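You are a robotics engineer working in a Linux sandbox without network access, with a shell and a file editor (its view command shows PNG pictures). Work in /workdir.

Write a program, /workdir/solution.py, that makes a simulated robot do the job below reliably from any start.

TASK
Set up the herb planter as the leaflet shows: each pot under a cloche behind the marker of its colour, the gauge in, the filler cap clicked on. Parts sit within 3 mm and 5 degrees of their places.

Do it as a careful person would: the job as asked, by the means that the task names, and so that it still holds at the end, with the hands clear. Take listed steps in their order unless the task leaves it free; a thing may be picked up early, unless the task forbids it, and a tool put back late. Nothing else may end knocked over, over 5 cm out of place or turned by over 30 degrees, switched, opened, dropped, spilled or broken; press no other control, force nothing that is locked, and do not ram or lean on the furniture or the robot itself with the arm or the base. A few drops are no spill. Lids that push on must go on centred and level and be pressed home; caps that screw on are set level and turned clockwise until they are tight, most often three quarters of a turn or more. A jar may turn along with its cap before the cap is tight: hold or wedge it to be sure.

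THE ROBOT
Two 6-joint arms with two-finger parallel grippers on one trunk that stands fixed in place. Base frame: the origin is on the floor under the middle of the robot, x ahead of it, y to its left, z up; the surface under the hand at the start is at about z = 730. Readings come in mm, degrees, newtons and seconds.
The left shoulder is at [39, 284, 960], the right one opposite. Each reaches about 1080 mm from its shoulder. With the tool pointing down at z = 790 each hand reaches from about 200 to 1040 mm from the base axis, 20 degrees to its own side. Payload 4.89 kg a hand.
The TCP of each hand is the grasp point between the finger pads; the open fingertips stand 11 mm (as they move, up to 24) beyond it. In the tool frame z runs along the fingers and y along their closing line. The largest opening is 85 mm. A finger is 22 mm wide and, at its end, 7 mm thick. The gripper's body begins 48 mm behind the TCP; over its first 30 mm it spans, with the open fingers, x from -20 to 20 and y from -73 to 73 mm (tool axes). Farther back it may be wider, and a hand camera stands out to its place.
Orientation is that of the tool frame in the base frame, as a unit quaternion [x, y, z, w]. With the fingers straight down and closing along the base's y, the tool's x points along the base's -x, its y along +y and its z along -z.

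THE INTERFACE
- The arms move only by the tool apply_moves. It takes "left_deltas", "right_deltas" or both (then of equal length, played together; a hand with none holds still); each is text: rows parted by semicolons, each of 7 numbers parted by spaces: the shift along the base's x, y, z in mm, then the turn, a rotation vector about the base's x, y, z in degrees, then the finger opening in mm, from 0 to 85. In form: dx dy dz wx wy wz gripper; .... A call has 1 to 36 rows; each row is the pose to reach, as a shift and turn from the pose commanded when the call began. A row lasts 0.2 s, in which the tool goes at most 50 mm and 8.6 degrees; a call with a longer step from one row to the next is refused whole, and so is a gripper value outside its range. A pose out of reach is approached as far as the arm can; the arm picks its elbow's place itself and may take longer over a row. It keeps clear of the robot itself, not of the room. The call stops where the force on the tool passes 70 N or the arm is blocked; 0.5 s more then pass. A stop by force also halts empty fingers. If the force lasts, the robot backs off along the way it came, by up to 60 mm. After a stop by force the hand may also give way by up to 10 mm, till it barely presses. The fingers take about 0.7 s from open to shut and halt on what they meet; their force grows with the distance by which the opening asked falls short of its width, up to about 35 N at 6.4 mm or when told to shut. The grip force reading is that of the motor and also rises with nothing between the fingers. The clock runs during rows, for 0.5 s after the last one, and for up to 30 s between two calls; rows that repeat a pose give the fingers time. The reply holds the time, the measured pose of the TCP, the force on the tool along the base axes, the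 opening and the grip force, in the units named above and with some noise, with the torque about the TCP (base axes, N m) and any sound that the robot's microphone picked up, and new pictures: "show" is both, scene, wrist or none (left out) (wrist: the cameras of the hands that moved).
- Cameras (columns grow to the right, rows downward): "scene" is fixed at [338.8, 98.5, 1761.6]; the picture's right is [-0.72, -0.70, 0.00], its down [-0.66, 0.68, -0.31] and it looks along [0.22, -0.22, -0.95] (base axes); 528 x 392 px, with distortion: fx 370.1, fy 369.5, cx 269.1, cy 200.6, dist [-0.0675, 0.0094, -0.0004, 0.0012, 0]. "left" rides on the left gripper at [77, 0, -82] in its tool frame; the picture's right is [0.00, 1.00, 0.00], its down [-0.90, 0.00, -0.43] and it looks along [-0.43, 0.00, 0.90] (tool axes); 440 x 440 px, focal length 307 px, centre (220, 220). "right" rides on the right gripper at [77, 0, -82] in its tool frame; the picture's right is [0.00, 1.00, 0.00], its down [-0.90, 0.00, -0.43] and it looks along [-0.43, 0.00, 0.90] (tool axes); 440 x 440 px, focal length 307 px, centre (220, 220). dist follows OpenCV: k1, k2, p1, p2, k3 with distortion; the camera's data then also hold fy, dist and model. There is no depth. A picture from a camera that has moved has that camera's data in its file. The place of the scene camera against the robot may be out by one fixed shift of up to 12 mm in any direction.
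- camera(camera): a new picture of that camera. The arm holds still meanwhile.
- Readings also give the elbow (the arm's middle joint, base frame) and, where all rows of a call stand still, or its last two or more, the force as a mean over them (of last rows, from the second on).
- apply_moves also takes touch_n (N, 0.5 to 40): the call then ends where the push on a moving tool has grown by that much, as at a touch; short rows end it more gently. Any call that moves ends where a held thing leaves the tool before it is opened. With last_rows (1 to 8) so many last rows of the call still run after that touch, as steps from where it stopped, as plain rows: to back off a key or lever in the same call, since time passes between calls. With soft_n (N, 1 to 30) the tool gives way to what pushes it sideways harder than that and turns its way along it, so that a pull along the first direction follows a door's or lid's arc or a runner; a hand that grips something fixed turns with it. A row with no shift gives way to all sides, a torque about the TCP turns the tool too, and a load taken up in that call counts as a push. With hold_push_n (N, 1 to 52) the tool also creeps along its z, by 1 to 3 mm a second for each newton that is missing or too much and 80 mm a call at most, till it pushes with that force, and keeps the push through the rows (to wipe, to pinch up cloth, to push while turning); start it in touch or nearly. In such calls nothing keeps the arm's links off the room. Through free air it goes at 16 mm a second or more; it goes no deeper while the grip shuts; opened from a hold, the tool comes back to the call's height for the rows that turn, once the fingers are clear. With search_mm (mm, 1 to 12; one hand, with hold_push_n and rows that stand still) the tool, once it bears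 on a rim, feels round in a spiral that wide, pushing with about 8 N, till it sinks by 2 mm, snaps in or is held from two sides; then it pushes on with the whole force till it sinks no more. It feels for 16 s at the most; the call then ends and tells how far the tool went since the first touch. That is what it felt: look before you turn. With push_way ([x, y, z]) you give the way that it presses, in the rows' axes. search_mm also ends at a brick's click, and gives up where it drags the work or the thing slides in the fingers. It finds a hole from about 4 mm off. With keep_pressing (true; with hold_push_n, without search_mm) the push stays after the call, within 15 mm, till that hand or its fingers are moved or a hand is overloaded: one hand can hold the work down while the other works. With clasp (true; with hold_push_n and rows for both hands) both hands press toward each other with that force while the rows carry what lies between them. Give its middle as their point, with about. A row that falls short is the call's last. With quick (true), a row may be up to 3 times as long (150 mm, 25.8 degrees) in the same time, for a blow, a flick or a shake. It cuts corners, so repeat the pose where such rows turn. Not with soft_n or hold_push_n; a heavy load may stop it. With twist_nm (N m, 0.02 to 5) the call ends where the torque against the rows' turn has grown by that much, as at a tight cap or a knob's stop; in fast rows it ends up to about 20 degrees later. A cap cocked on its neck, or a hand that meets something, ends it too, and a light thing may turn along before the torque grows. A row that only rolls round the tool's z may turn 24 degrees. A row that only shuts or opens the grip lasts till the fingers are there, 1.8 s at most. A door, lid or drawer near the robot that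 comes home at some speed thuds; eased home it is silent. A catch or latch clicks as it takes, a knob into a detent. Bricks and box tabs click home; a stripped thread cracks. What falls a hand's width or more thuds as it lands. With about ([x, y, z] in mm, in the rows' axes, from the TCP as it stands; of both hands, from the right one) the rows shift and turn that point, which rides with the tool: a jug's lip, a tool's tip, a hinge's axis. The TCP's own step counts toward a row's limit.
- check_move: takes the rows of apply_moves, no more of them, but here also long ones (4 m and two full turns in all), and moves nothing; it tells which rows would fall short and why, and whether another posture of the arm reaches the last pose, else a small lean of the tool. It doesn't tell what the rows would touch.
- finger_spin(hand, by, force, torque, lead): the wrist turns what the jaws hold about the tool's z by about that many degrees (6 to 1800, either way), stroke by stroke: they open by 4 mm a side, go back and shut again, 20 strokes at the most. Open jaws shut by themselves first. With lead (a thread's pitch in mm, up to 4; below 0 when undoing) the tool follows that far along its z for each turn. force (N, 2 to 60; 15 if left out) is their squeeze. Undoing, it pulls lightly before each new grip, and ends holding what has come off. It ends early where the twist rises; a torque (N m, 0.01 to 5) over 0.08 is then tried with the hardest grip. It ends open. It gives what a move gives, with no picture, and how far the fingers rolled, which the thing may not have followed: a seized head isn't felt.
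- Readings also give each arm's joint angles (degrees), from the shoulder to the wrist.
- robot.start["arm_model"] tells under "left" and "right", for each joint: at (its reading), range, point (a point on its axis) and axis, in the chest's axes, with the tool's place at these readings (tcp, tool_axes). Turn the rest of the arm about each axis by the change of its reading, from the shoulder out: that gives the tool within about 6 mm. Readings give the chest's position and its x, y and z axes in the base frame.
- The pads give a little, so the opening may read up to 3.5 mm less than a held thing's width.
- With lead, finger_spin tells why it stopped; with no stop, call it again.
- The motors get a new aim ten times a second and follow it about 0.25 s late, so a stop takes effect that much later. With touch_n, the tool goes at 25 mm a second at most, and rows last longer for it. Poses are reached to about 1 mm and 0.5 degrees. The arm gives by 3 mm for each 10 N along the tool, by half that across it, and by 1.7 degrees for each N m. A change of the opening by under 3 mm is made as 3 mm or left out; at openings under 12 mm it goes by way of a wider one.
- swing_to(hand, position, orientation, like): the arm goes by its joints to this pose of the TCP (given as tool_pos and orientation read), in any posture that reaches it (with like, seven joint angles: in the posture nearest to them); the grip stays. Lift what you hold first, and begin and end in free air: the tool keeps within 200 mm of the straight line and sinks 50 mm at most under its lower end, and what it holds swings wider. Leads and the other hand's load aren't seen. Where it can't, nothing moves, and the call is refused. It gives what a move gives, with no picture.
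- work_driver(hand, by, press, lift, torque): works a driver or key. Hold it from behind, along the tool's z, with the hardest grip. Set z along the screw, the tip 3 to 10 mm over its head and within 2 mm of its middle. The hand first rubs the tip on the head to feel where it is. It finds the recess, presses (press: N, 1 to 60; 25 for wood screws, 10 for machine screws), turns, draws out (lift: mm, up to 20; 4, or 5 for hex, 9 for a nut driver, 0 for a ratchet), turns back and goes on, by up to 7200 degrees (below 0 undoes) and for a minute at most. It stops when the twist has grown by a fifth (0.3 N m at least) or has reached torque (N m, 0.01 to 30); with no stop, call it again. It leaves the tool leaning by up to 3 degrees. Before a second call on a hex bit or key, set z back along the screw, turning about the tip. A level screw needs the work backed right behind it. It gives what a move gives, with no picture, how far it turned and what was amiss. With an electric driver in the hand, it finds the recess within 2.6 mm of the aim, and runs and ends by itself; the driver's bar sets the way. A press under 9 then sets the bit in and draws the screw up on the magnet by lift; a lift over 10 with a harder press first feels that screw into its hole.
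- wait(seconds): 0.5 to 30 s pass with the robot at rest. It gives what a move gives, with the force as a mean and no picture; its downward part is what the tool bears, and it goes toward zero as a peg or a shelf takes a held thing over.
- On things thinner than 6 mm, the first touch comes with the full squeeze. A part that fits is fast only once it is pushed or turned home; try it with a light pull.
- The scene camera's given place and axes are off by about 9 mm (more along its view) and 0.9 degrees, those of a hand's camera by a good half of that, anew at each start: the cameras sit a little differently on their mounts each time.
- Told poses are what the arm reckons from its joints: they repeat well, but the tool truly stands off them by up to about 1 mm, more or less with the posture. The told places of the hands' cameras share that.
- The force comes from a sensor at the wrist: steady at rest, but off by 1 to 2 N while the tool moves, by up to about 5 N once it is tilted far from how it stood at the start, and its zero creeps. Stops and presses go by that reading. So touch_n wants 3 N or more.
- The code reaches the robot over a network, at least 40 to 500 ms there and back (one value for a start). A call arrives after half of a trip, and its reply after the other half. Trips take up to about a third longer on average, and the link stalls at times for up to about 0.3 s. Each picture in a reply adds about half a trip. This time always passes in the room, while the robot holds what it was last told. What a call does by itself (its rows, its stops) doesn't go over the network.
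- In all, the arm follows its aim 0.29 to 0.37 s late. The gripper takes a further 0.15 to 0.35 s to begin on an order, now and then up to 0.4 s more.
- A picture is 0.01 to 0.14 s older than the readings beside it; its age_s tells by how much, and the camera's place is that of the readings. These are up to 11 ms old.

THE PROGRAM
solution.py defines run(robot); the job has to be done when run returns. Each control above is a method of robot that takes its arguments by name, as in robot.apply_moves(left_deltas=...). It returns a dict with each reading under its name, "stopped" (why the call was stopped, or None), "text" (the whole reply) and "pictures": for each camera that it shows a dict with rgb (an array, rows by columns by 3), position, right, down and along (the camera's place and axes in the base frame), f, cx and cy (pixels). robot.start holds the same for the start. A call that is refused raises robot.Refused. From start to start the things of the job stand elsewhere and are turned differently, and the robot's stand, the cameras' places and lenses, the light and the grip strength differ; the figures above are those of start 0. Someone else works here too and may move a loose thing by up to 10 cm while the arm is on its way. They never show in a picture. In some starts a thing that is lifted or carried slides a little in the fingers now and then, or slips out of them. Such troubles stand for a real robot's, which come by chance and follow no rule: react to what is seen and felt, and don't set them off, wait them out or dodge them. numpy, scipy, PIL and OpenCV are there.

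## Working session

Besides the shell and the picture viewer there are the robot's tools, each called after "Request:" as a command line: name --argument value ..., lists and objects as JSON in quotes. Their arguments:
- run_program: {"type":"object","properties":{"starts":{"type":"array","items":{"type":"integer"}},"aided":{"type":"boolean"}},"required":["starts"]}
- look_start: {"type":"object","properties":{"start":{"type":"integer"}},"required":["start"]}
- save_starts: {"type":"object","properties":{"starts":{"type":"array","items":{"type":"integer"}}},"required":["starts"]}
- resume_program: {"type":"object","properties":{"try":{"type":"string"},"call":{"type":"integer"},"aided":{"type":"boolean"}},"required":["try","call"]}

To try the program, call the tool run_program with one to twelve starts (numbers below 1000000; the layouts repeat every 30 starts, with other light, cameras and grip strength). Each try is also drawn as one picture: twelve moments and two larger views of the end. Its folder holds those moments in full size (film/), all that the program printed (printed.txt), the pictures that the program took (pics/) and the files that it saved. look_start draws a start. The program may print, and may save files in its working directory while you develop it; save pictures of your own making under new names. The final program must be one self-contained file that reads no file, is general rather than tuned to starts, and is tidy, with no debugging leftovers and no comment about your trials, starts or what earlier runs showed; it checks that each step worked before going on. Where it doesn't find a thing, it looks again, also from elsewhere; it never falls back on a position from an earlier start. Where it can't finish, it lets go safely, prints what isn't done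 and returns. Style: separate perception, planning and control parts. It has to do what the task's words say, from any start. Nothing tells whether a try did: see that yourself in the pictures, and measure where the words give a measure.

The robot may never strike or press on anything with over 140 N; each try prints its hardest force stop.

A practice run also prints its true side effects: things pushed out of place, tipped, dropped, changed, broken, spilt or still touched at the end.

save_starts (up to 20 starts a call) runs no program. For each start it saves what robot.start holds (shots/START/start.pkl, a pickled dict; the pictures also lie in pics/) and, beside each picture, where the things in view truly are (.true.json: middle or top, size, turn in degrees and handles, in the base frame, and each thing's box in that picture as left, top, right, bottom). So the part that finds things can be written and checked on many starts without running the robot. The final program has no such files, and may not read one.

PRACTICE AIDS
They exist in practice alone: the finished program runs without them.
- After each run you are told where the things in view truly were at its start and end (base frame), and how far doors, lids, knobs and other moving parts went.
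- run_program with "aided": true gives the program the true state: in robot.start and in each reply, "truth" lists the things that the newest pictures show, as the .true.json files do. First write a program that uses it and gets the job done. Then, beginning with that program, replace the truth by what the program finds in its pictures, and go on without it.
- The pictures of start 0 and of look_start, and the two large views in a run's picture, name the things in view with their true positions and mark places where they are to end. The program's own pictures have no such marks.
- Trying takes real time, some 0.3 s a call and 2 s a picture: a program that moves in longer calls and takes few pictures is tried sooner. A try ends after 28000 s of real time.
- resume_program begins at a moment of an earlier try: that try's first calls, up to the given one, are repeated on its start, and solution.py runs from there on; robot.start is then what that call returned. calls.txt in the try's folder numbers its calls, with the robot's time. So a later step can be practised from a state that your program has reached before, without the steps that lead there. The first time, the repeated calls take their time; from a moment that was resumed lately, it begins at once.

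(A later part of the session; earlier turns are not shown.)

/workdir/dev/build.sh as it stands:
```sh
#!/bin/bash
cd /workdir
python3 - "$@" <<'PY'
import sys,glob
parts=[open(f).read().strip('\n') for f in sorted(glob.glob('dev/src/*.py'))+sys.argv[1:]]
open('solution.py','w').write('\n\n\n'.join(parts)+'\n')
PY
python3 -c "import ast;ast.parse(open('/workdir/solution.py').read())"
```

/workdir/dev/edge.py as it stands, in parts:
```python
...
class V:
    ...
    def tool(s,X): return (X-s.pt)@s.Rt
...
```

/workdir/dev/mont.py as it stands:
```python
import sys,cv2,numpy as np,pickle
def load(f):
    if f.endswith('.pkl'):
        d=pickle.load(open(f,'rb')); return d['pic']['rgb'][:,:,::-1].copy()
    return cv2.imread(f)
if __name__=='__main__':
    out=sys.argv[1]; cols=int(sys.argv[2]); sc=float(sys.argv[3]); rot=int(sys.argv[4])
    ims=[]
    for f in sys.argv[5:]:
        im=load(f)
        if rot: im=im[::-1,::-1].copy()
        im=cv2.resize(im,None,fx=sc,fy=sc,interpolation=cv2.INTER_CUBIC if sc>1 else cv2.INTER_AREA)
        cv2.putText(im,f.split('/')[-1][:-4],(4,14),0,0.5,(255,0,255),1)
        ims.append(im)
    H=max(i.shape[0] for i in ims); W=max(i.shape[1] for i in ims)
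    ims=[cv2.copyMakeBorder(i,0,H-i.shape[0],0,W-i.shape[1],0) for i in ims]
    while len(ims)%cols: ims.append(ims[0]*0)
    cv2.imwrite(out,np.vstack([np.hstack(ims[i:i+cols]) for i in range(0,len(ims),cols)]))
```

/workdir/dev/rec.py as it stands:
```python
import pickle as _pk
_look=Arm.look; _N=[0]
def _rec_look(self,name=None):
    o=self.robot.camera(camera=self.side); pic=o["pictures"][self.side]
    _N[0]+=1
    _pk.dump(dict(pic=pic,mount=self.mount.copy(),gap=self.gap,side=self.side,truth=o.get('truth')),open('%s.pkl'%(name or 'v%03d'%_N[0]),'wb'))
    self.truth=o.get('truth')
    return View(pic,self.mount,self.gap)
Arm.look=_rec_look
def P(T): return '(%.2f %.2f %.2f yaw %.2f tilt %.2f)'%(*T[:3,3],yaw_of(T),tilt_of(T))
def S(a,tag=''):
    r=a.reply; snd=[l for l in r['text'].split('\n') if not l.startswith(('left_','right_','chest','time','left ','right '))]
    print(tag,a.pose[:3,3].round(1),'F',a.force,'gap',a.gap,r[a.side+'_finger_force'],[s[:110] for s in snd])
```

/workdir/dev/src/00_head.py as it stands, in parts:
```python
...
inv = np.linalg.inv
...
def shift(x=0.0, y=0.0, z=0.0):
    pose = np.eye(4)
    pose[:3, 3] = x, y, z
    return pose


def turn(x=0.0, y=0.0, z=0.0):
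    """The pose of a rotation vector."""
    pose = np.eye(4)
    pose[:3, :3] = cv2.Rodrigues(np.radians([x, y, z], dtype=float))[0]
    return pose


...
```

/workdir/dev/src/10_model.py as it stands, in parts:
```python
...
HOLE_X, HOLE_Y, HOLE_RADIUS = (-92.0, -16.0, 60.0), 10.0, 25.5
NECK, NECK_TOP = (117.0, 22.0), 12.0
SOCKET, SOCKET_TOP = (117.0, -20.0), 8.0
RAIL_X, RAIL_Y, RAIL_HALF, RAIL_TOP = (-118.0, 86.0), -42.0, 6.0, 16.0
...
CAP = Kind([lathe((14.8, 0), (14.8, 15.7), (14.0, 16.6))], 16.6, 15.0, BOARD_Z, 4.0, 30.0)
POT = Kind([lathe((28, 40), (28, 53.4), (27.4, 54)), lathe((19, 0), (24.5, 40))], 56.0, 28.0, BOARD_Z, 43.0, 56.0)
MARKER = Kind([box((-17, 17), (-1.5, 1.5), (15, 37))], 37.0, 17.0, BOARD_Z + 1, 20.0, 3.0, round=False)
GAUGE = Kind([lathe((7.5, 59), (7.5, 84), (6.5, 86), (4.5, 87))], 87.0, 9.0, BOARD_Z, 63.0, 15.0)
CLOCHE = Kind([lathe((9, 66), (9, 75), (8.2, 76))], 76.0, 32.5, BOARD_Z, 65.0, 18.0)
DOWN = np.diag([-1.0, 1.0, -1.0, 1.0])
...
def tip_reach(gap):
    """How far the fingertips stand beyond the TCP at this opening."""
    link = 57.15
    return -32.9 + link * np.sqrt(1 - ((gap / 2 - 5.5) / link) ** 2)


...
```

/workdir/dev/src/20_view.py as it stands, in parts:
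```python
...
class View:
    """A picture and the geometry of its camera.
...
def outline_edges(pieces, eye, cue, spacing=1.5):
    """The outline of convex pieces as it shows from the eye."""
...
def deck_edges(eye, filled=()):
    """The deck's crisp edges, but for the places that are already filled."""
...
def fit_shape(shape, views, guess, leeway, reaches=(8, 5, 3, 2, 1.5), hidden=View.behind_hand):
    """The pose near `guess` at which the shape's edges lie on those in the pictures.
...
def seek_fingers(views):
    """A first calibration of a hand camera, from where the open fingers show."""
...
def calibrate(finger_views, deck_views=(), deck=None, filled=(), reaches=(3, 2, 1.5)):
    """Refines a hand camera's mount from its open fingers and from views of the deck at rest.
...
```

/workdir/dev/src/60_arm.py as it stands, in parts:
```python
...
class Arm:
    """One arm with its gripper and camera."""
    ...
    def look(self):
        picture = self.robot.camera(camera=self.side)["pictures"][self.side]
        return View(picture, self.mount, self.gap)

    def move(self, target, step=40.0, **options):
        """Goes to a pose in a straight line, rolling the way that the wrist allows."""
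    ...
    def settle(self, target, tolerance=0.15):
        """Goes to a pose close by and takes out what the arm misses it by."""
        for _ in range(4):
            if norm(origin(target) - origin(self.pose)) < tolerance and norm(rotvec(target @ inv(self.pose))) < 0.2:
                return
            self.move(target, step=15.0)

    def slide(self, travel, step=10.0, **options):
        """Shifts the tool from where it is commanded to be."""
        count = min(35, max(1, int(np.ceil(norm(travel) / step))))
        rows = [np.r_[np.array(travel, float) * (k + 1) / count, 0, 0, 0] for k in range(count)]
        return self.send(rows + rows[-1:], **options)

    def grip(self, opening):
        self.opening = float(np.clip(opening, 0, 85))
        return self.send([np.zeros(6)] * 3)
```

View /workdir/pics/m1.png

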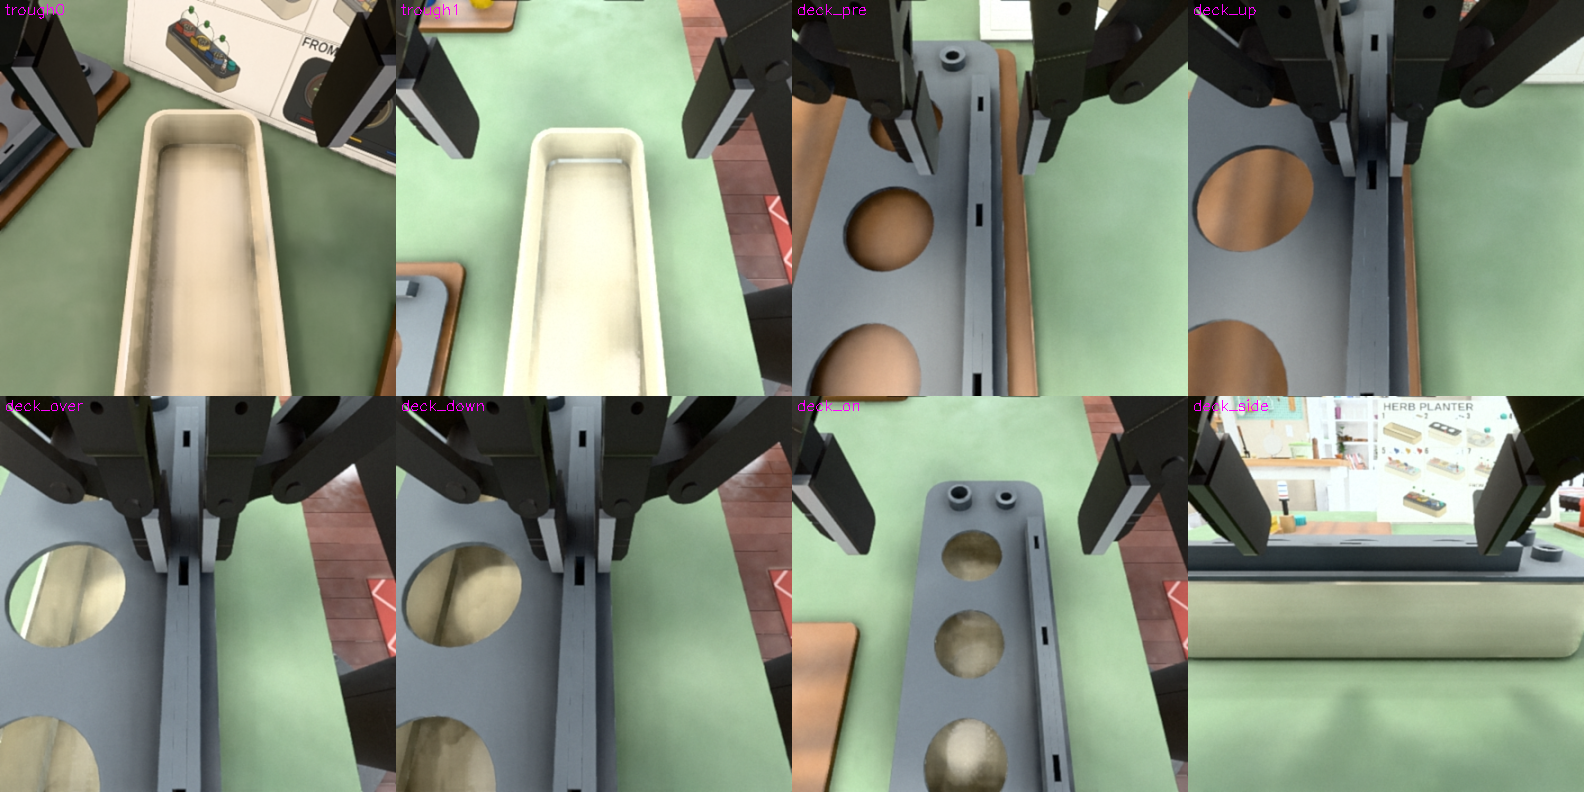

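```bash
cd /workdir; cat > dev/exp2.py <<'EOF'
def tr(a,name):
    return [(t['centre'],t['yaw'],t['tilt'],t['foot_top_z']) for t in (a.truth or []) if name in t['name']]
def run(robot):
    st=_pk.load(open('/workdir/shots/0/start.pkl','rb')); print(list(robot.start))
    robot.start.setdefault('arm_model',st['arm_model'])
    L,R=Arm(robot,'left'),Arm(robot,'right')
    for a in (L,R): seek_fingers([View(st['pictures'][a.side],a.mount,85.2)])
    park={L:shift(450,550,1000)@DOWN,R:shift(450,-550,1000)@DOWN}
    D={}; filled={'trough'}
    def cal(a):
        dp=shift(375.5,-51,792)@turn(z=-90); vs=[]
        for y in ((0,100,200) if a is L else (-30,90,180)):
            a.move(dp@shift(0,0,115)@turn(z=y)@DOWN); vs.append(a.look())
        dp=fit_shape(lambda e:deck_edges(e,filled),vs[1:2],dp,(10,10,1,.3,.3,5)).pose
        D[a]=calibrate(vs,vs,dp,filled); print('deck',P(D[a]),a.mount.round(2))
    def job(a,name,kind,colour,xy,yaw,at,seat,start,lim,tyaw=0):
        print('==',name)
        shape=lambda e: outline_edges(kind.pieces,e,colour)
        pp=shift(*xy,kind.stands_at); G=shift(z=kind.grip_z+tip_reach(kind.grip_width))@turn(z=yaw)@DOWN
        a.opening=min(85,kind.grip_width+24)
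        p=a.pose.copy(); p[2,3]=930; a.move(p); p=pp@G; p[2,3]=930; a.move(p)
        a.move(shift(z=55)@pp@G); v=a.look(name+'_pre'); f=fit_shape(shape,[v],pp,(5,5,.5,.1,.1,.01 if kind.round else 5)); print('found',P(f.pose),round(f.share,2),f.count)
        pp=shift(*f.pose[:2,3],kind.stands_at)
        a.move(pp@G,15); a.settle(pp@G); a.look(name+'_at'); a.grip(0); S(a,'grip')
        lee=(3,3,3,3,3,.01 if kind.round else 3)
        v=a.look(name+'_grip'); f=fit_shape(shape,[v],pp,lee,(4,3,2,1.5)); print('in hand',P(G@inv(v.tool)@f.pose),round(f.share,2),f.count)
        for k in range(3): a.slide((0,0,6),3); S(a,' up')
        p=a.pose.copy(); p[2,3]=930; a.move(p,20)
        goal=D[a]@shift(*at,seat)@turn(z=tyaw); p=goal@G; p[2,3]=930; a.move(p)
        a.move(shift(z=start+25)@goal@G,20); v=a.look(name+'_over')
        f=fit_shape(shape,[v],v.tool@inv(G),lee,(4,3,2,1.5)); print('in hand',P(G@inv(v.tool)@f.pose),round(f.share,2),f.count)
        f=fit_shape(lambda e:deck_edges(e,filled),[v],D[a],(3,3,.5,.2,.2,1),(4,3,2,1.5)); print('deck',P(f.pose),round(f.share,2),f.count)
        goal=f.pose@shift(*at,seat)@turn(z=tyaw)
        a.move(shift(z=start+3)@goal@G,15); a.settle(shift(z=start+3)@goal@G); a.look(name+'_hover')
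        out=[]
        for k in range(40):
            a.slide((0,0,-(2 if start<30 or k>12 else 3))); h=(inv(D[a])@a.pose@inv(G))[2,3]
            out.append('%.1f:%s'%(h,a.force.round(0).astype(int).tolist()))
            if 'click' in a.reply['text'] or 'sound' in a.reply['text']: S(a,'SOUND'); out.append('snd')
            if a.force[2]>lim: break
        print(' '.join(out[-14:])); a.look(name+'_down'); a.slide((0,0,min(a.force[2]*.3,12))); a.grip(kind.grip_width+10); a.slide((0,0,70),20); a.look(name+'_done'); print(tr(a,name.split('_')[0]))
    cal(L)
    job(L,'cap',CAP,'teal',(755,122),-90,NECK,0,12,42,90); filled.add('cap')
    job(L,'red basil marker',MARKER,'red',(573,122),0,(HOLE_X[0],RAIL_Y),1,15,15); filled.add(('marker',0))
    job(L,'gauge',GAUGE,'white',(685,122),0,SOCKET,-47,55,15); filled.add('gauge')
    L.opening=85; L.move(shift(z=60)@L.pose); L.move(park[L])
    R.move(shift(400,-200,950)@DOWN); cal(R)
    job(R,'yellow chives pot',POT,'yellow',(550,-495),0,(HOLE_X[1],HOLE_Y),-40,40,5,180); filled.add(('pot',1))
    job(R,'cloche',CLOCHE,'green',(550,-605),0,(HOLE_X[1],HOLE_Y),0,18,5,180)
    R.opening=85; R.move(shift(z=60)@R.pose)
    R.move(D[R]@shift(0,0,170)@turn(z=90)@DOWN); R.look('final')
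EOF
dev/build.sh dev/rec.py dev/exp2.py
```

```text
(no output)
```

Request:
resume_program --try "007_start0" --call 61 --aided true

```text
start 0: the program ran to its end; ended at 480 s after 256 calls; force stops 0; side effects: none; picture: runs/008_start0/film.png
truly, at the start (base frame, mm): planter trough middle [624.0, -266.0, 759.0], turned -151.0 degrees; planter deck middle [645.0, 0.0, 753.0], turned 0.0 degrees; red basil pot middle [739.0, -476.0, 768.0], turned -42.0 degrees; red basil marker middle [573.0, 122.0, 759.0], turned 0.0 degrees; cloche middle [550.0, -605.0, 778.0], turned -90.0 degrees; yellow chives pot middle [550.0, -495.0, 768.0], turned -90.0 degrees; yellow chives marker middle [618.0, 122.0, 759.0], turned 0.0 degrees; cloche middle [645.0, -605.0, 778.0], turned -90.0 degrees; blue parsley pot middle [645.0, -495.0, 768.0], turned -90.0 degrees; blue parsley marker middle [528.0, 122.0, 759.0], turned 0.0 degrees; cloche middle [740.0, -605.0, 778.0], turned -90.0 degrees; water gauge middle [685.0, 122.0, 783.0], turned -90.0 degrees; filler cap middle [755.0, 122.0, 748.0], turned -90.0 degrees; planter deck board middle [645.0, 50.0, 750.0], turned -90.0 degrees; leaflet middle [910.0, -250.0, 863.0], turned -90.0 degrees; herb pot board middle [645.0, -550.0, 735.0], turned -90.0 degrees
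truly, at the end (base frame, mm): planter trough middle [375.0, -51.0, 759.0], turned -90.0 degrees; planter deck middle [375.0, -50.0, 794.0], turned -90.0 degrees; red basil pot middle [739.0, -476.0, 768.0], turned -42.0 degrees; red basil marker middle [333.0, 42.0, 811.0], turned -90.0 degrees; cloche middle [385.0, -34.0, 830.0], turned 0.0 degrees; yellow chives pot middle [385.0, -34.0, 778.0], turned 0.0 degrees; cloche middle [645.0, -605.0, 778.0], turned -90.0 degrees; blue parsley pot middle [645.0, -495.0, 768.0], turned -90.0 degrees; blue parsley marker middle [528.0, 122.0, 759.0], turned 0.0 degrees; cloche middle [740.0, -605.0, 778.0], turned -90.0 degrees; water gauge middle [355.0, -167.0, 788.0], turned -180.0 degrees; filler cap middle [397.0, -167.0, 801.0], turned -91.0 degrees; planter deck board middle [645.0, 50.0, 750.0], turned -90.0 degrees
:[-2, 2, 20]
[([333.0, 42.0, 811.0], -90.0, 0, [793.0, 830.0])]
== gauge
found (686.27 121.89 740.21 yaw 0.00 tilt 0.01) 1.0 67
grip [686.5 122.2 826.7] F [-0.11  0.56 -0.45] gap 14.0 34.9 []
in hand (0.30 -0.65 -1.59 yaw 0.43 tilt 0.77) 0.7 16
 up [686.7 122.1 832.9] F [-0.2  0.6 -0.4] gap 14.0 34.8 []
 up [686.6 122.1 839.2] F [-0.4  0.3 -1. ] gap 14.0 35.2 []
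 up [686.8 122.  844.4] F [ 0.1  0.7 -0.7] gap 14.0 34.3 []
in hand (1.25 -0.31 -1.91 yaw 0.00 tilt 0.87) 0.68 15
deck (376.04 -51.18 792.11 yaw -90.15 tilt 0.15) 0.96 101
-28.9:[0, 0, -1] -30.7:[0, 0, 0] -32.9:[0, 0, 0] -34.8:[0, 0, 0] -36.8:[0, 0, 0] -39.0:[0, 1, 0] -40.8:[0, 0, 0] -42.8:[0, 1, 0] -44.6:[0, 1, 0] -46.6:[0, 0, 0] -47.9:[0, 0, 2] -47.9:[-1, 2, 8] -47.9:[-1, 2, 10] -47.9:[-2, 4, 16]
[([356.0, -167.0, 788.0], -180.0, 0, [745.0, 832.0])]
deck (375.57 -50.22 792.12 yaw -90.13 tilt 0.17) [2.01 3.18 8.82 0.09 0.36 0.09]
== yellow chives pot
found (550.03 -495.64 740.21 yaw -0.00 tilt 0.03) 0.66 97
grip [ 549.8 -495.5  802.7] F [ 0.64 -0.74  0.7 ] gap 56.0 34.5 []
in hand (-0.88 -0.47 3.14 yaw -0.24 tilt 0.75) 0.83 124
 up [ 549.5 -495.3  808.9] F [ 0.8 -0.5 -0.8] gap 56.0 34.5 []
 up [ 549.7 -495.4  814.6] F [ 0.7 -0.7 -0.7] gap 56.0 34.6 []
 up [ 549.6 -495.3  820.3] F [ 0.5 -0.5 -0.4] gap 56.0 34.7 []
in hand (-0.50 -0.87 1.21 yaw -0.01 tilt 1.84) 0.8 123
deck (375.48 -50.36 792.11 yaw -90.23 tilt 0.11) 0.77 105
-8.7:[0, -1, 0] -12.1:[1, -1, 1] -15.5:[1, -1, 0] -17.6:[1, -1, 0] -20.7:[1, 0, 0] -24.1:[1, 0, 0] -27.2:[1, 0, 0] -29.7:[0, 0, 0] -33.1:[1, 0, 1] -36.0:[1, -1, 0] -38.4:[1, 0, 0] -39.8:[1, -1, 0] -41.7:[1, 0, 1] -41.8:[0, -1, 6]
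[([385.0, -34.0, 778.0], 0.0, 0, [750.0, 806.0])]
== cloche
found (550.34 -605.09 739.96 yaw 0.00 tilt 0.00) 1.0 49
grip [ 550.4 -605.   829.2] F [ 0.68 -0.11  0.8 ] gap 18.0 34.6 []
in hand (0.72 -0.22 0.31 yaw 0.02 tilt 1.11) 1.0 30
 up [ 550.3 -605.1  835.4] F [ 0.7 -0.3 -0.6] gap 18.0 34.4 []
 up [ 550.4 -605.2  840.5] F [ 0.9 -0.5  0.2] gap 18.0 34.7 []
 up [ 550.4 -605.   847.2] F [ 0.7 -0.5 -0.1] gap 18.0 34.4 []
in hand (0.23 0.05 0.74 yaw -0.00 tilt 0.89) 1.0 30
deck (374.87 -50.25 792.12 yaw -90.15 tilt 0.17) 0.9 117
19.0:[1, 0, 0] 17.0:[1, 0, 1] 15.6:[1, 0, 0] 13.3:[1, 0, 1] 11.3:[1, 0, 0] 9.0:[1, 0, 1] 7.2:[1, 0, 1] 4.9:[1, 0, 0] 2.9:[0, 0, 1] 1.0:[1, 0, 1] 0.2:[1, 0, 4] -0.0:[-1, -1, 10]
[([385.0, -34.0, 830.0], 0.0, 0, [792.0, 868.0]), ([645.0, -605.0, 778.0], -90.0, 0, [740.0, 816.0]), ([740.0, -605.0, 778.0], -90.0, 0, [740.0, 816.0])]
```

```bash
cd /workdir; d=runs/008_start0; head -24 $d/printed.txt | cut -c1-420; python3 dev/mont.py pics/m1.png 4 0.9 1 $d/cap_pre.pkl $d/cap_over.pkl $d/cap_down.pkl $d/cap_done.pkl "$d/red basil marker_pre.pkl" "$d/red basil marker_hover.pkl" $d/gauge_pre.pkl $d/gauge_hover.pkl "$d/yellow chives pot_pre.pkl" "$d/yellow chives pot_over.pkl" $d/cloche_over.pkl $d/final.pkl
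```

```text
['stopped', 'text', 'time', 'left_tool_pos', 'left_orientation', 'left_contact_force', 'left_torque', 'left_finger_gap', 'left_finger_force', 'left_joint angles', 'left_elbow', 'right_tool_pos', 'right_orientation', 'right_contact_force', 'right_torque', 'right_finger_gap', 'right_finger_force', 'right_joint angles', 'right_elbow', "left joints allow a turn about the tool's z of", 'chest position', 'chest axes', 'tru
deck (375.61 -51.41 792.16 yaw -90.20 tilt 0.15) [-4.9   6.32  2.67  0.03 -0.29  0.08]
== cap
found (755.58 121.75 740.50 yaw 0.00 tilt 0.00) 1.0 82
grip [756.5 122.1 767.5] F [ 0.28  0.44 -0.23] gap 30.0 34.9 []
in hand (0.05 -0.07 0.82 yaw -0.22 tilt 1.54) 0.81 58
 up [756.  122.1 773.4] F [-0.2  0.2 -0.8] gap 30.0 34.6 []
 up [755.7 122.  779.5] F [-0.1 -0.2 -0.6] gap 30.0 34.5 []
 up [755.9 122.1 785.8] F [ 0.5 -0.1 -0.1] gap 30.0 34.6 []
in hand (0.07 -0.37 0.30 yaw 0.01 tilt 2.04) 0.92 59
deck (375.52 -51.14 791.87 yaw -90.03 tilt 0.10) 0.82 76
2.3:[1, 0, 0] 0.7:[1, 0, 1] 0.6:[0, 0, 4] 0.5:[-1, 1, 9] 0.4:[0, 1, 13] -0.5:[-2, 4, 16] -0.5:[-3, 5, 20] -1.6:[-4, 5, 22] -3.5:[-6, 3, 22] -3.8:[-4, 2, 25] -3.9:[-5, 3, 31] -3.9:[-6, 4, 35] -3.9:[-6, 6, 39] -3.9:[-7, 7, 44]
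[([397.0, -168.0, 801.0], -90.0, 0, [792.0, 809.0])]
== red basil marker
found (574.26 121.96 740.92 yaw 0.46 tilt 0.02) 0.95 74
grip [574.7 122.1 785.6] F [ 0.23  0.04 -0.25] gap 2.8 30.6 []
in hand (-0.96 0.24 -0.58 yaw 2.16 tilt 1.25) 0.96 25
 up [574.8 121.8 791. ] F [ 0.   0.6 -0.2] gap 2.8 29.3 []
 up [574.5 122.1 797.4] F [ 0.2  0.3 -0.7] gap 2.8 29.4 []
 up [574.7 122.  803.2] F [-0.1 -0.2 -0.8] gap 2.8 29.8 []
in hand (-1.43 -0.77 -0.01 yaw -0.60 tilt 1.32) 0.93 25
deck (375.88 -51.24 792.06 yaw -89.93 tilt 0.14) 0.95 63
16.9:[1, 0, 0] 14.9:[0, 0, 0] 13.0:[-1, 0, 0] 10.7:[0, 1, 0] 8.8:[0, 1, 0] 6.8:[0, 0, 0] 4.8:[0, 0, 1] 2.5:[0, 0, 0] 1.3:[0, 0, 3] 1.3:[-1, 2, 9] 1.3:[-2, 4, 14] 1.3:[-2, 2, 20]
[([333.0, 42.0, 811.0], -90.0, 0, [793.0, 830.0])]
```

View /workdir/pics/m1.png

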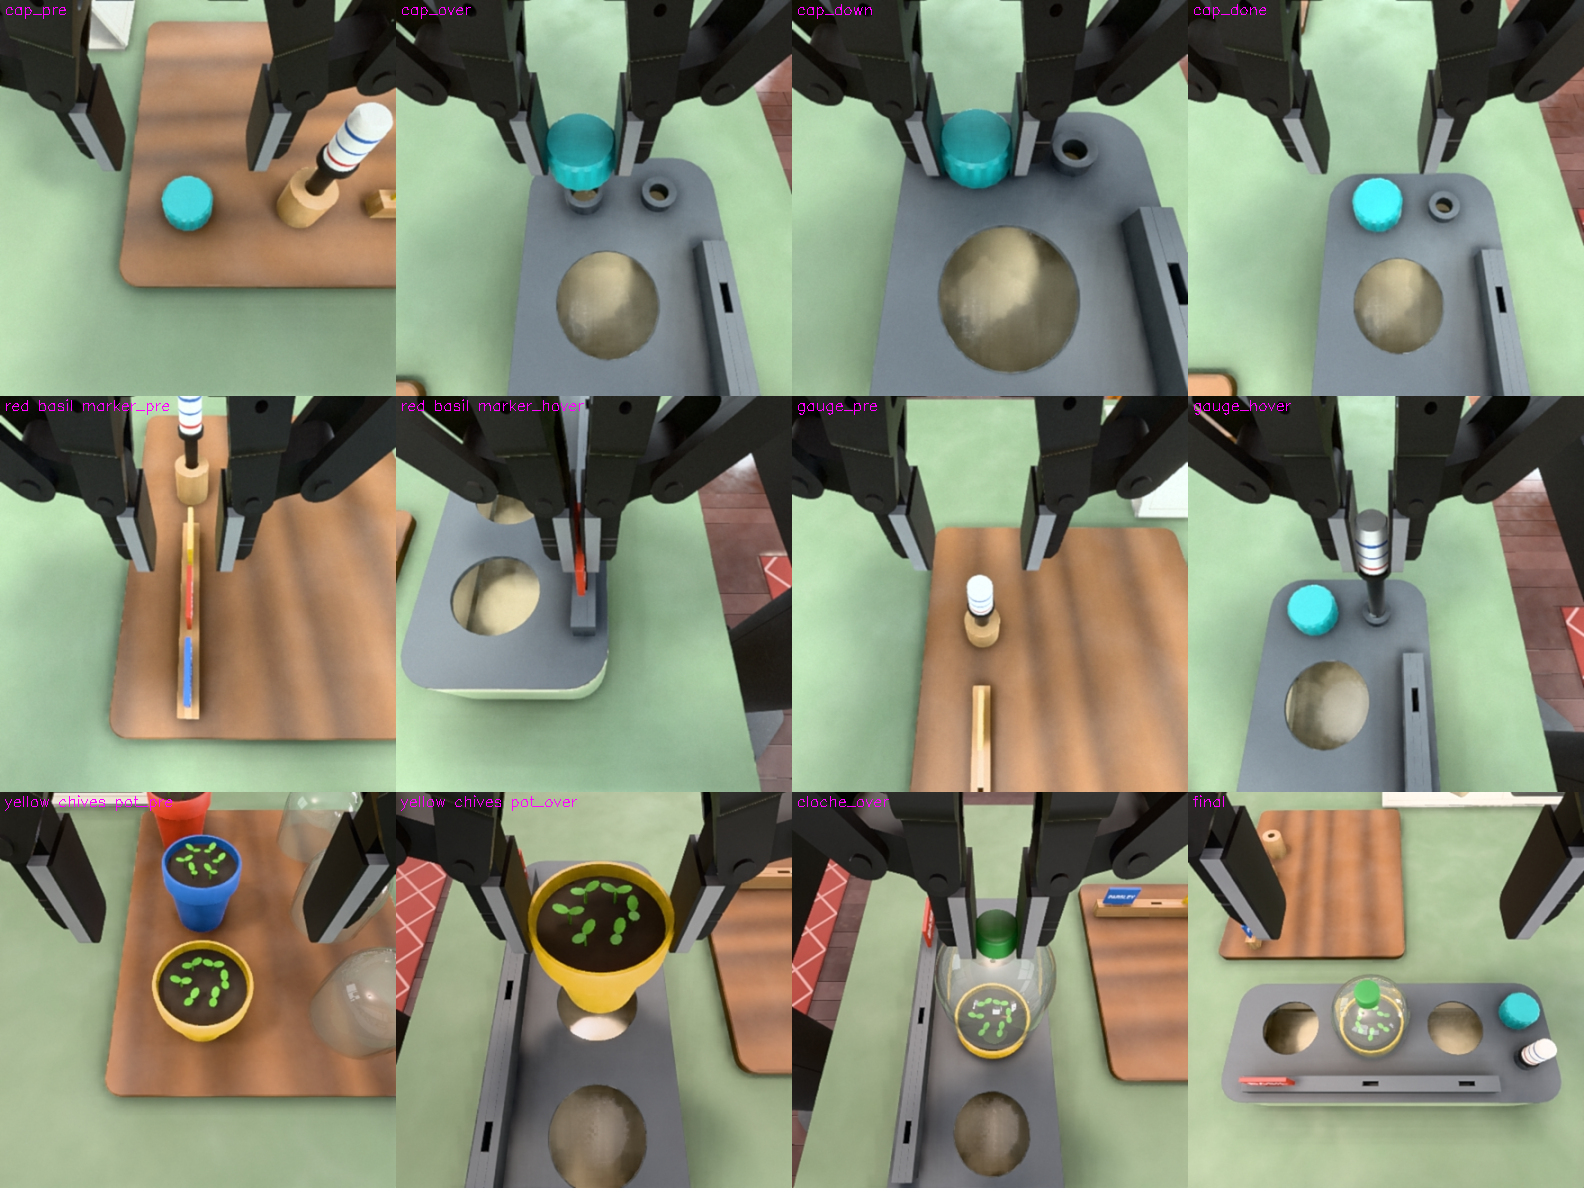

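```bash
cd /workdir
sed -n 60,100p runs/008_start0/calls.txt | tr '\n' ';'
cat > dev/exp3.py <<'EOF'
def tr(a,name):
    return [(t['centre'],t['yaw'],t['tilt'],t['foot_top_z']) for t in (a.truth or []) if name in t['name']]
def run(robot):
    L=Arm(robot,'left')
    S(L); cap=shift(397.6,-168.2,792.5); G=lambda z:cap@shift(z=z)@DOWN
    def pull():
        L.opening=45; L.move(G(60)); L.move(G(28),10); L.grip(0)
        for k in range(4): L.slide((0,0,1)); S(L,' pull')
        L.look(); print(tr(L,'cap'))
        L.slide((0,0,-4)); L.grip(45); L.move(G(60))
    L.move(G(60)); pull()
    L.grip(0); L.move(G(16.6+24+4),10)
    for k in range(16):
        L.slide((0,0,-1.5)); S(L,' press')
        if L.force[2]>55: break
    L.move(G(60)); L.look(); print(tr(L,'cap'))
    pull()
    print(L.reply['text'])
EOF
dev/build.sh dev/rec.py dev/exp3.py
```

```text
60 109.5 s apply_moves;61 110.9 s apply_moves;62 112.5 s apply_moves;63 112.7 s camera;64 117.3 s apply_moves;65 117.5 s camera;66 122.1 s apply_moves;67 122.3 s camera;68 123.8 s apply_moves;69 128.6 s apply_moves;70 132.2 s apply_moves;71 134.1 s apply_moves;72 134.3 s camera;73 136.4 s apply_moves;74 137.7 s apply_moves;75 138.9 s apply_moves;76 140.1 s apply_moves;77 141.3 s apply_moves;78 141.5 s camera;79 143.8 s apply_moves;80 144.1 s camera;81 145.6 s apply_moves;82 147.0 s apply_moves;83 148.5 s apply_moves;84 151.5 s apply_moves;85 155.5 s apply_moves;86 157.6 s apply_moves;87 157.8 s camera;88 159.3 s apply_moves;89 160.6 s apply_moves;90 161.8 s apply_moves;91 163.0 s apply_moves;92 164.2 s apply_moves;93 164.5 s camera;94 165.8 s apply_moves;95 167.0 s apply_moves;96 168.2 s apply_moves;97 169.4 s apply_moves;98 170.7 s apply_moves;99 171.9 s apply_moves;100 173.2 s apply_moves;
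```

```bash
cd /workdir; cat dev/build.sh; wc -l dev/src/*.py; cat dev/src/00_head.py dev/src/10_model.py
```

```text
#!/bin/bash
cd /workdir
python3 - "$@" <<'PY'
import sys,glob
parts=[open(f).read().strip('\n') for f in sorted(glob.glob('dev/src/*.py'))+sys.argv[1:]]
open('solution.py','w').write('\n\n\n'.join(parts)+'\n')
PY
python3 -c "import ast;ast.parse(open('/workdir/solution.py').read())"
  108 dev/src/00_head.py
   59 dev/src/10_model.py
  307 dev/src/20_view.py
   56 dev/src/40_kin.py
   76 dev/src/60_arm.py
  606 total
"""Sets up the herb planter in the order of its leaflet.

The trough is drawn to a free place that both arms reach. The deck, the filler
cap, the pots, the markers, the gauge and the cloches then go on one by one.
Each part is measured with a hand camera where it stands, again in the fingers
and once more at its place. Lengths are in mm, angles in degrees, forces in N;
a pose is a 4 x 4 matrix.
"""
import itertools
from dataclasses import dataclass, field

import cv2
import numpy as np
from scipy.ndimage import gaussian_filter1d
from scipy.optimize import least_squares
from scipy.spatial.transform import Rotation


# =============================================================================
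# Geometry
# =============================================================================

UP = np.array([0.0, 0.0, 1.0])
inv = np.linalg.inv
norm = np.linalg.norm


def shift(x=0.0, y=0.0, z=0.0):
    pose = np.eye(4)
    pose[:3, 3] = x, y, z
    return pose


def turn(x=0.0, y=0.0, z=0.0):
    """The pose of a rotation vector."""
    pose = np.eye(4)
    pose[:3, :3] = cv2.Rodrigues(np.radians([x, y, z], dtype=float))[0]
    return pose


def nudge(six):
    """The pose of a shift followed by a rotation vector."""
    pose = turn(*six[3:])
    pose[:3, 3] = six[:3]
    return pose


def rotvec(pose):
    return Rotation.from_matrix(pose[:3, :3]).as_rotvec(degrees=True)


def apply(pose, points):
    return np.asarray(points, float) @ pose[:3, :3].T + pose[:3, 3]


def origin(pose):
    return pose[:3, 3].copy()


def yaw_of(pose):
    return np.degrees(np.arctan2(pose[1, 0], pose[0, 0]))


def tilt_of(pose):
    return np.degrees(np.arccos(np.clip(pose[2, 2], -1, 1)))


def wrap(angle, period=360.0):
    return (angle + period / 2) % period - period / 2


def unit(vectors):
    return vectors / np.maximum(norm(vectors, axis=-1, keepdims=True), 1e-9)


def ring(radius, z=0.0, centre=(0.0, 0.0), count=48):
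    angle = np.arange(count) * 2 * np.pi / count
    return np.c_[centre[0] + radius * np.cos(angle), centre[1] + radius * np.sin(angle), np.full(count, z)]


def lathe(*profile, centre=(0.0, 0.0)):
    """The corners of a round solid, from (radius, z) pairs."""
    return np.vstack([ring(radius, z, centre) for radius, z in profile])


def box(x, y, z):
    """The corners of a box, from its three ranges."""
    return np.array(list(itertools.product(x, y, z)), float)


def rounded_rectangle(half_x, half_y, radius, z=0.0):
    angle = np.radians(np.linspace(0, 90, 7))
    arc = np.c_[half_x - radius + radius * np.cos(angle), half_y - radius + radius * np.sin(angle)]
    outline = np.vstack([arc, arc[::-1] * [-1, 1], -arc, arc[::-1] * [1, -1]])
    return np.c_[outline, np.full(len(outline), z)]


def resample(polygon, spacing):
    """Evenly spaced points on a closed polygon, and its direction at each."""
    closed = np.vstack([polygon, polygon[:1]])
    steps = np.diff(closed, axis=0)
    lengths = norm(steps, axis=1)
    ends = np.cumsum(lengths)
    count = max(8, int(ends[-1] / spacing))
    along = (np.arange(count) + 0.5) * ends[-1] / count
    side = np.searchsorted(ends, along)
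    share = 1 - (ends[side] - along) / lengths[side]
    return closed[side] + share[:, None] * steps[side], unit(steps[side])
# =============================================================================
# The kit and the hand, by their dimensions
# =============================================================================

TABLE_Z = 730.0
BOARD_Z = TABLE_Z + 10.0
COLOURS = ("red", "yellow", "blue")

# The trough's frame lies in the middle of its foot, the deck's in the middle
# of its top face, with the filler neck toward +x and the rail toward -y.
HALF_LENGTH, HALF_WIDTH, CORNER = 145.0, 55.0, 22.0
TROUGH_HEIGHT, TROUGH_WALL = 58.0, 6.0
DECK_PLATE, DECK_HEIGHT = 4.0, 11.0
HOLE_X, HOLE_Y, HOLE_RADIUS = (-92.0, -16.0, 60.0), 10.0, 25.5
NECK, NECK_TOP = (117.0, 22.0), 12.0
SOCKET, SOCKET_TOP = (117.0, -20.0), 8.0
RAIL_X, RAIL_Y, RAIL_HALF, RAIL_TOP = (-118.0, 86.0), -42.0, 6.0, 16.0


@dataclass(eq=False)
class Kind:
    """A small part. Its frame lies in the middle of its foot."""
    pieces: list            # convex solids of the part's own colour, which make its outline
    height: float
    radius: float
    stands_at: float        # height of its foot before it is picked
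    grip_z: float           # height of the fingertips on it
    grip_width: float
    round: bool = True


CAP = Kind([lathe((14.8, 0), (14.8, 15.7), (14.0, 16.6))], 16.6, 15.0, BOARD_Z, 4.0, 30.0)
POT = Kind([lathe((28, 40), (28, 53.4), (27.4, 54)), lathe((19, 0), (24.5, 40))], 56.0, 28.0, BOARD_Z, 43.0, 56.0)
MARKER = Kind([box((-17, 17), (-1.5, 1.5), (15, 37))], 37.0, 17.0, BOARD_Z + 1, 20.0, 3.0, round=False)
GAUGE = Kind([lathe((7.5, 59), (7.5, 84), (6.5, 86), (4.5, 87))], 87.0, 9.0, BOARD_Z, 63.0, 15.0)
CLOCHE = Kind([lathe((9, 66), (9, 75), (8.2, 76))], 76.0, 32.5, BOARD_Z, 65.0, 18.0)

DOWN = np.diag([-1.0, 1.0, -1.0, 1.0])
MOUNT = shift(77.0, 0.0, -81.6) @ turn(y=-25.48) @ turn(z=90.0)
PAD_LENGTH, PAD_HALF = 37.5, 11.0


def tip_reach(gap):
    """How far the fingertips stand beyond the TCP at this opening."""
    link = 57.15
    return -32.9 + link * np.sqrt(1 - ((gap / 2 - 5.5) / link) ** 2)


def hand_boxes(gap):
    """Boxes in the tool frame that hold the hand, each as its lowest and highest corner."""
    tip, half = tip_reach(gap), gap / 2
    one_side = [((-11, half, tip - 8), (11, half + 7, tip)),
                ((-11, half, tip - 38), (11, half + 13, tip - 8)),
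                ((-19.5, half + 1, tip - 56), (19.5, half + 34, tip - 35)),
                ((-19.5, min(half, 6), -95), (19.5, min(half + 46, 73), tip - 56))]
    mirrored = [((low[0], -high[1], low[2]), (high[0], -low[1], high[2])) for low, high in one_side]
    body = [((-20, -42, -80), (20, 42, -48)), ((-38, -38, -200), (38, 38, -72)),
            ((-58, -22, -115), (-35, 22, -72)), ((68, -17, -112), (106, 17, -73))]
    return np.array(one_side + mirrored + body, float)
```

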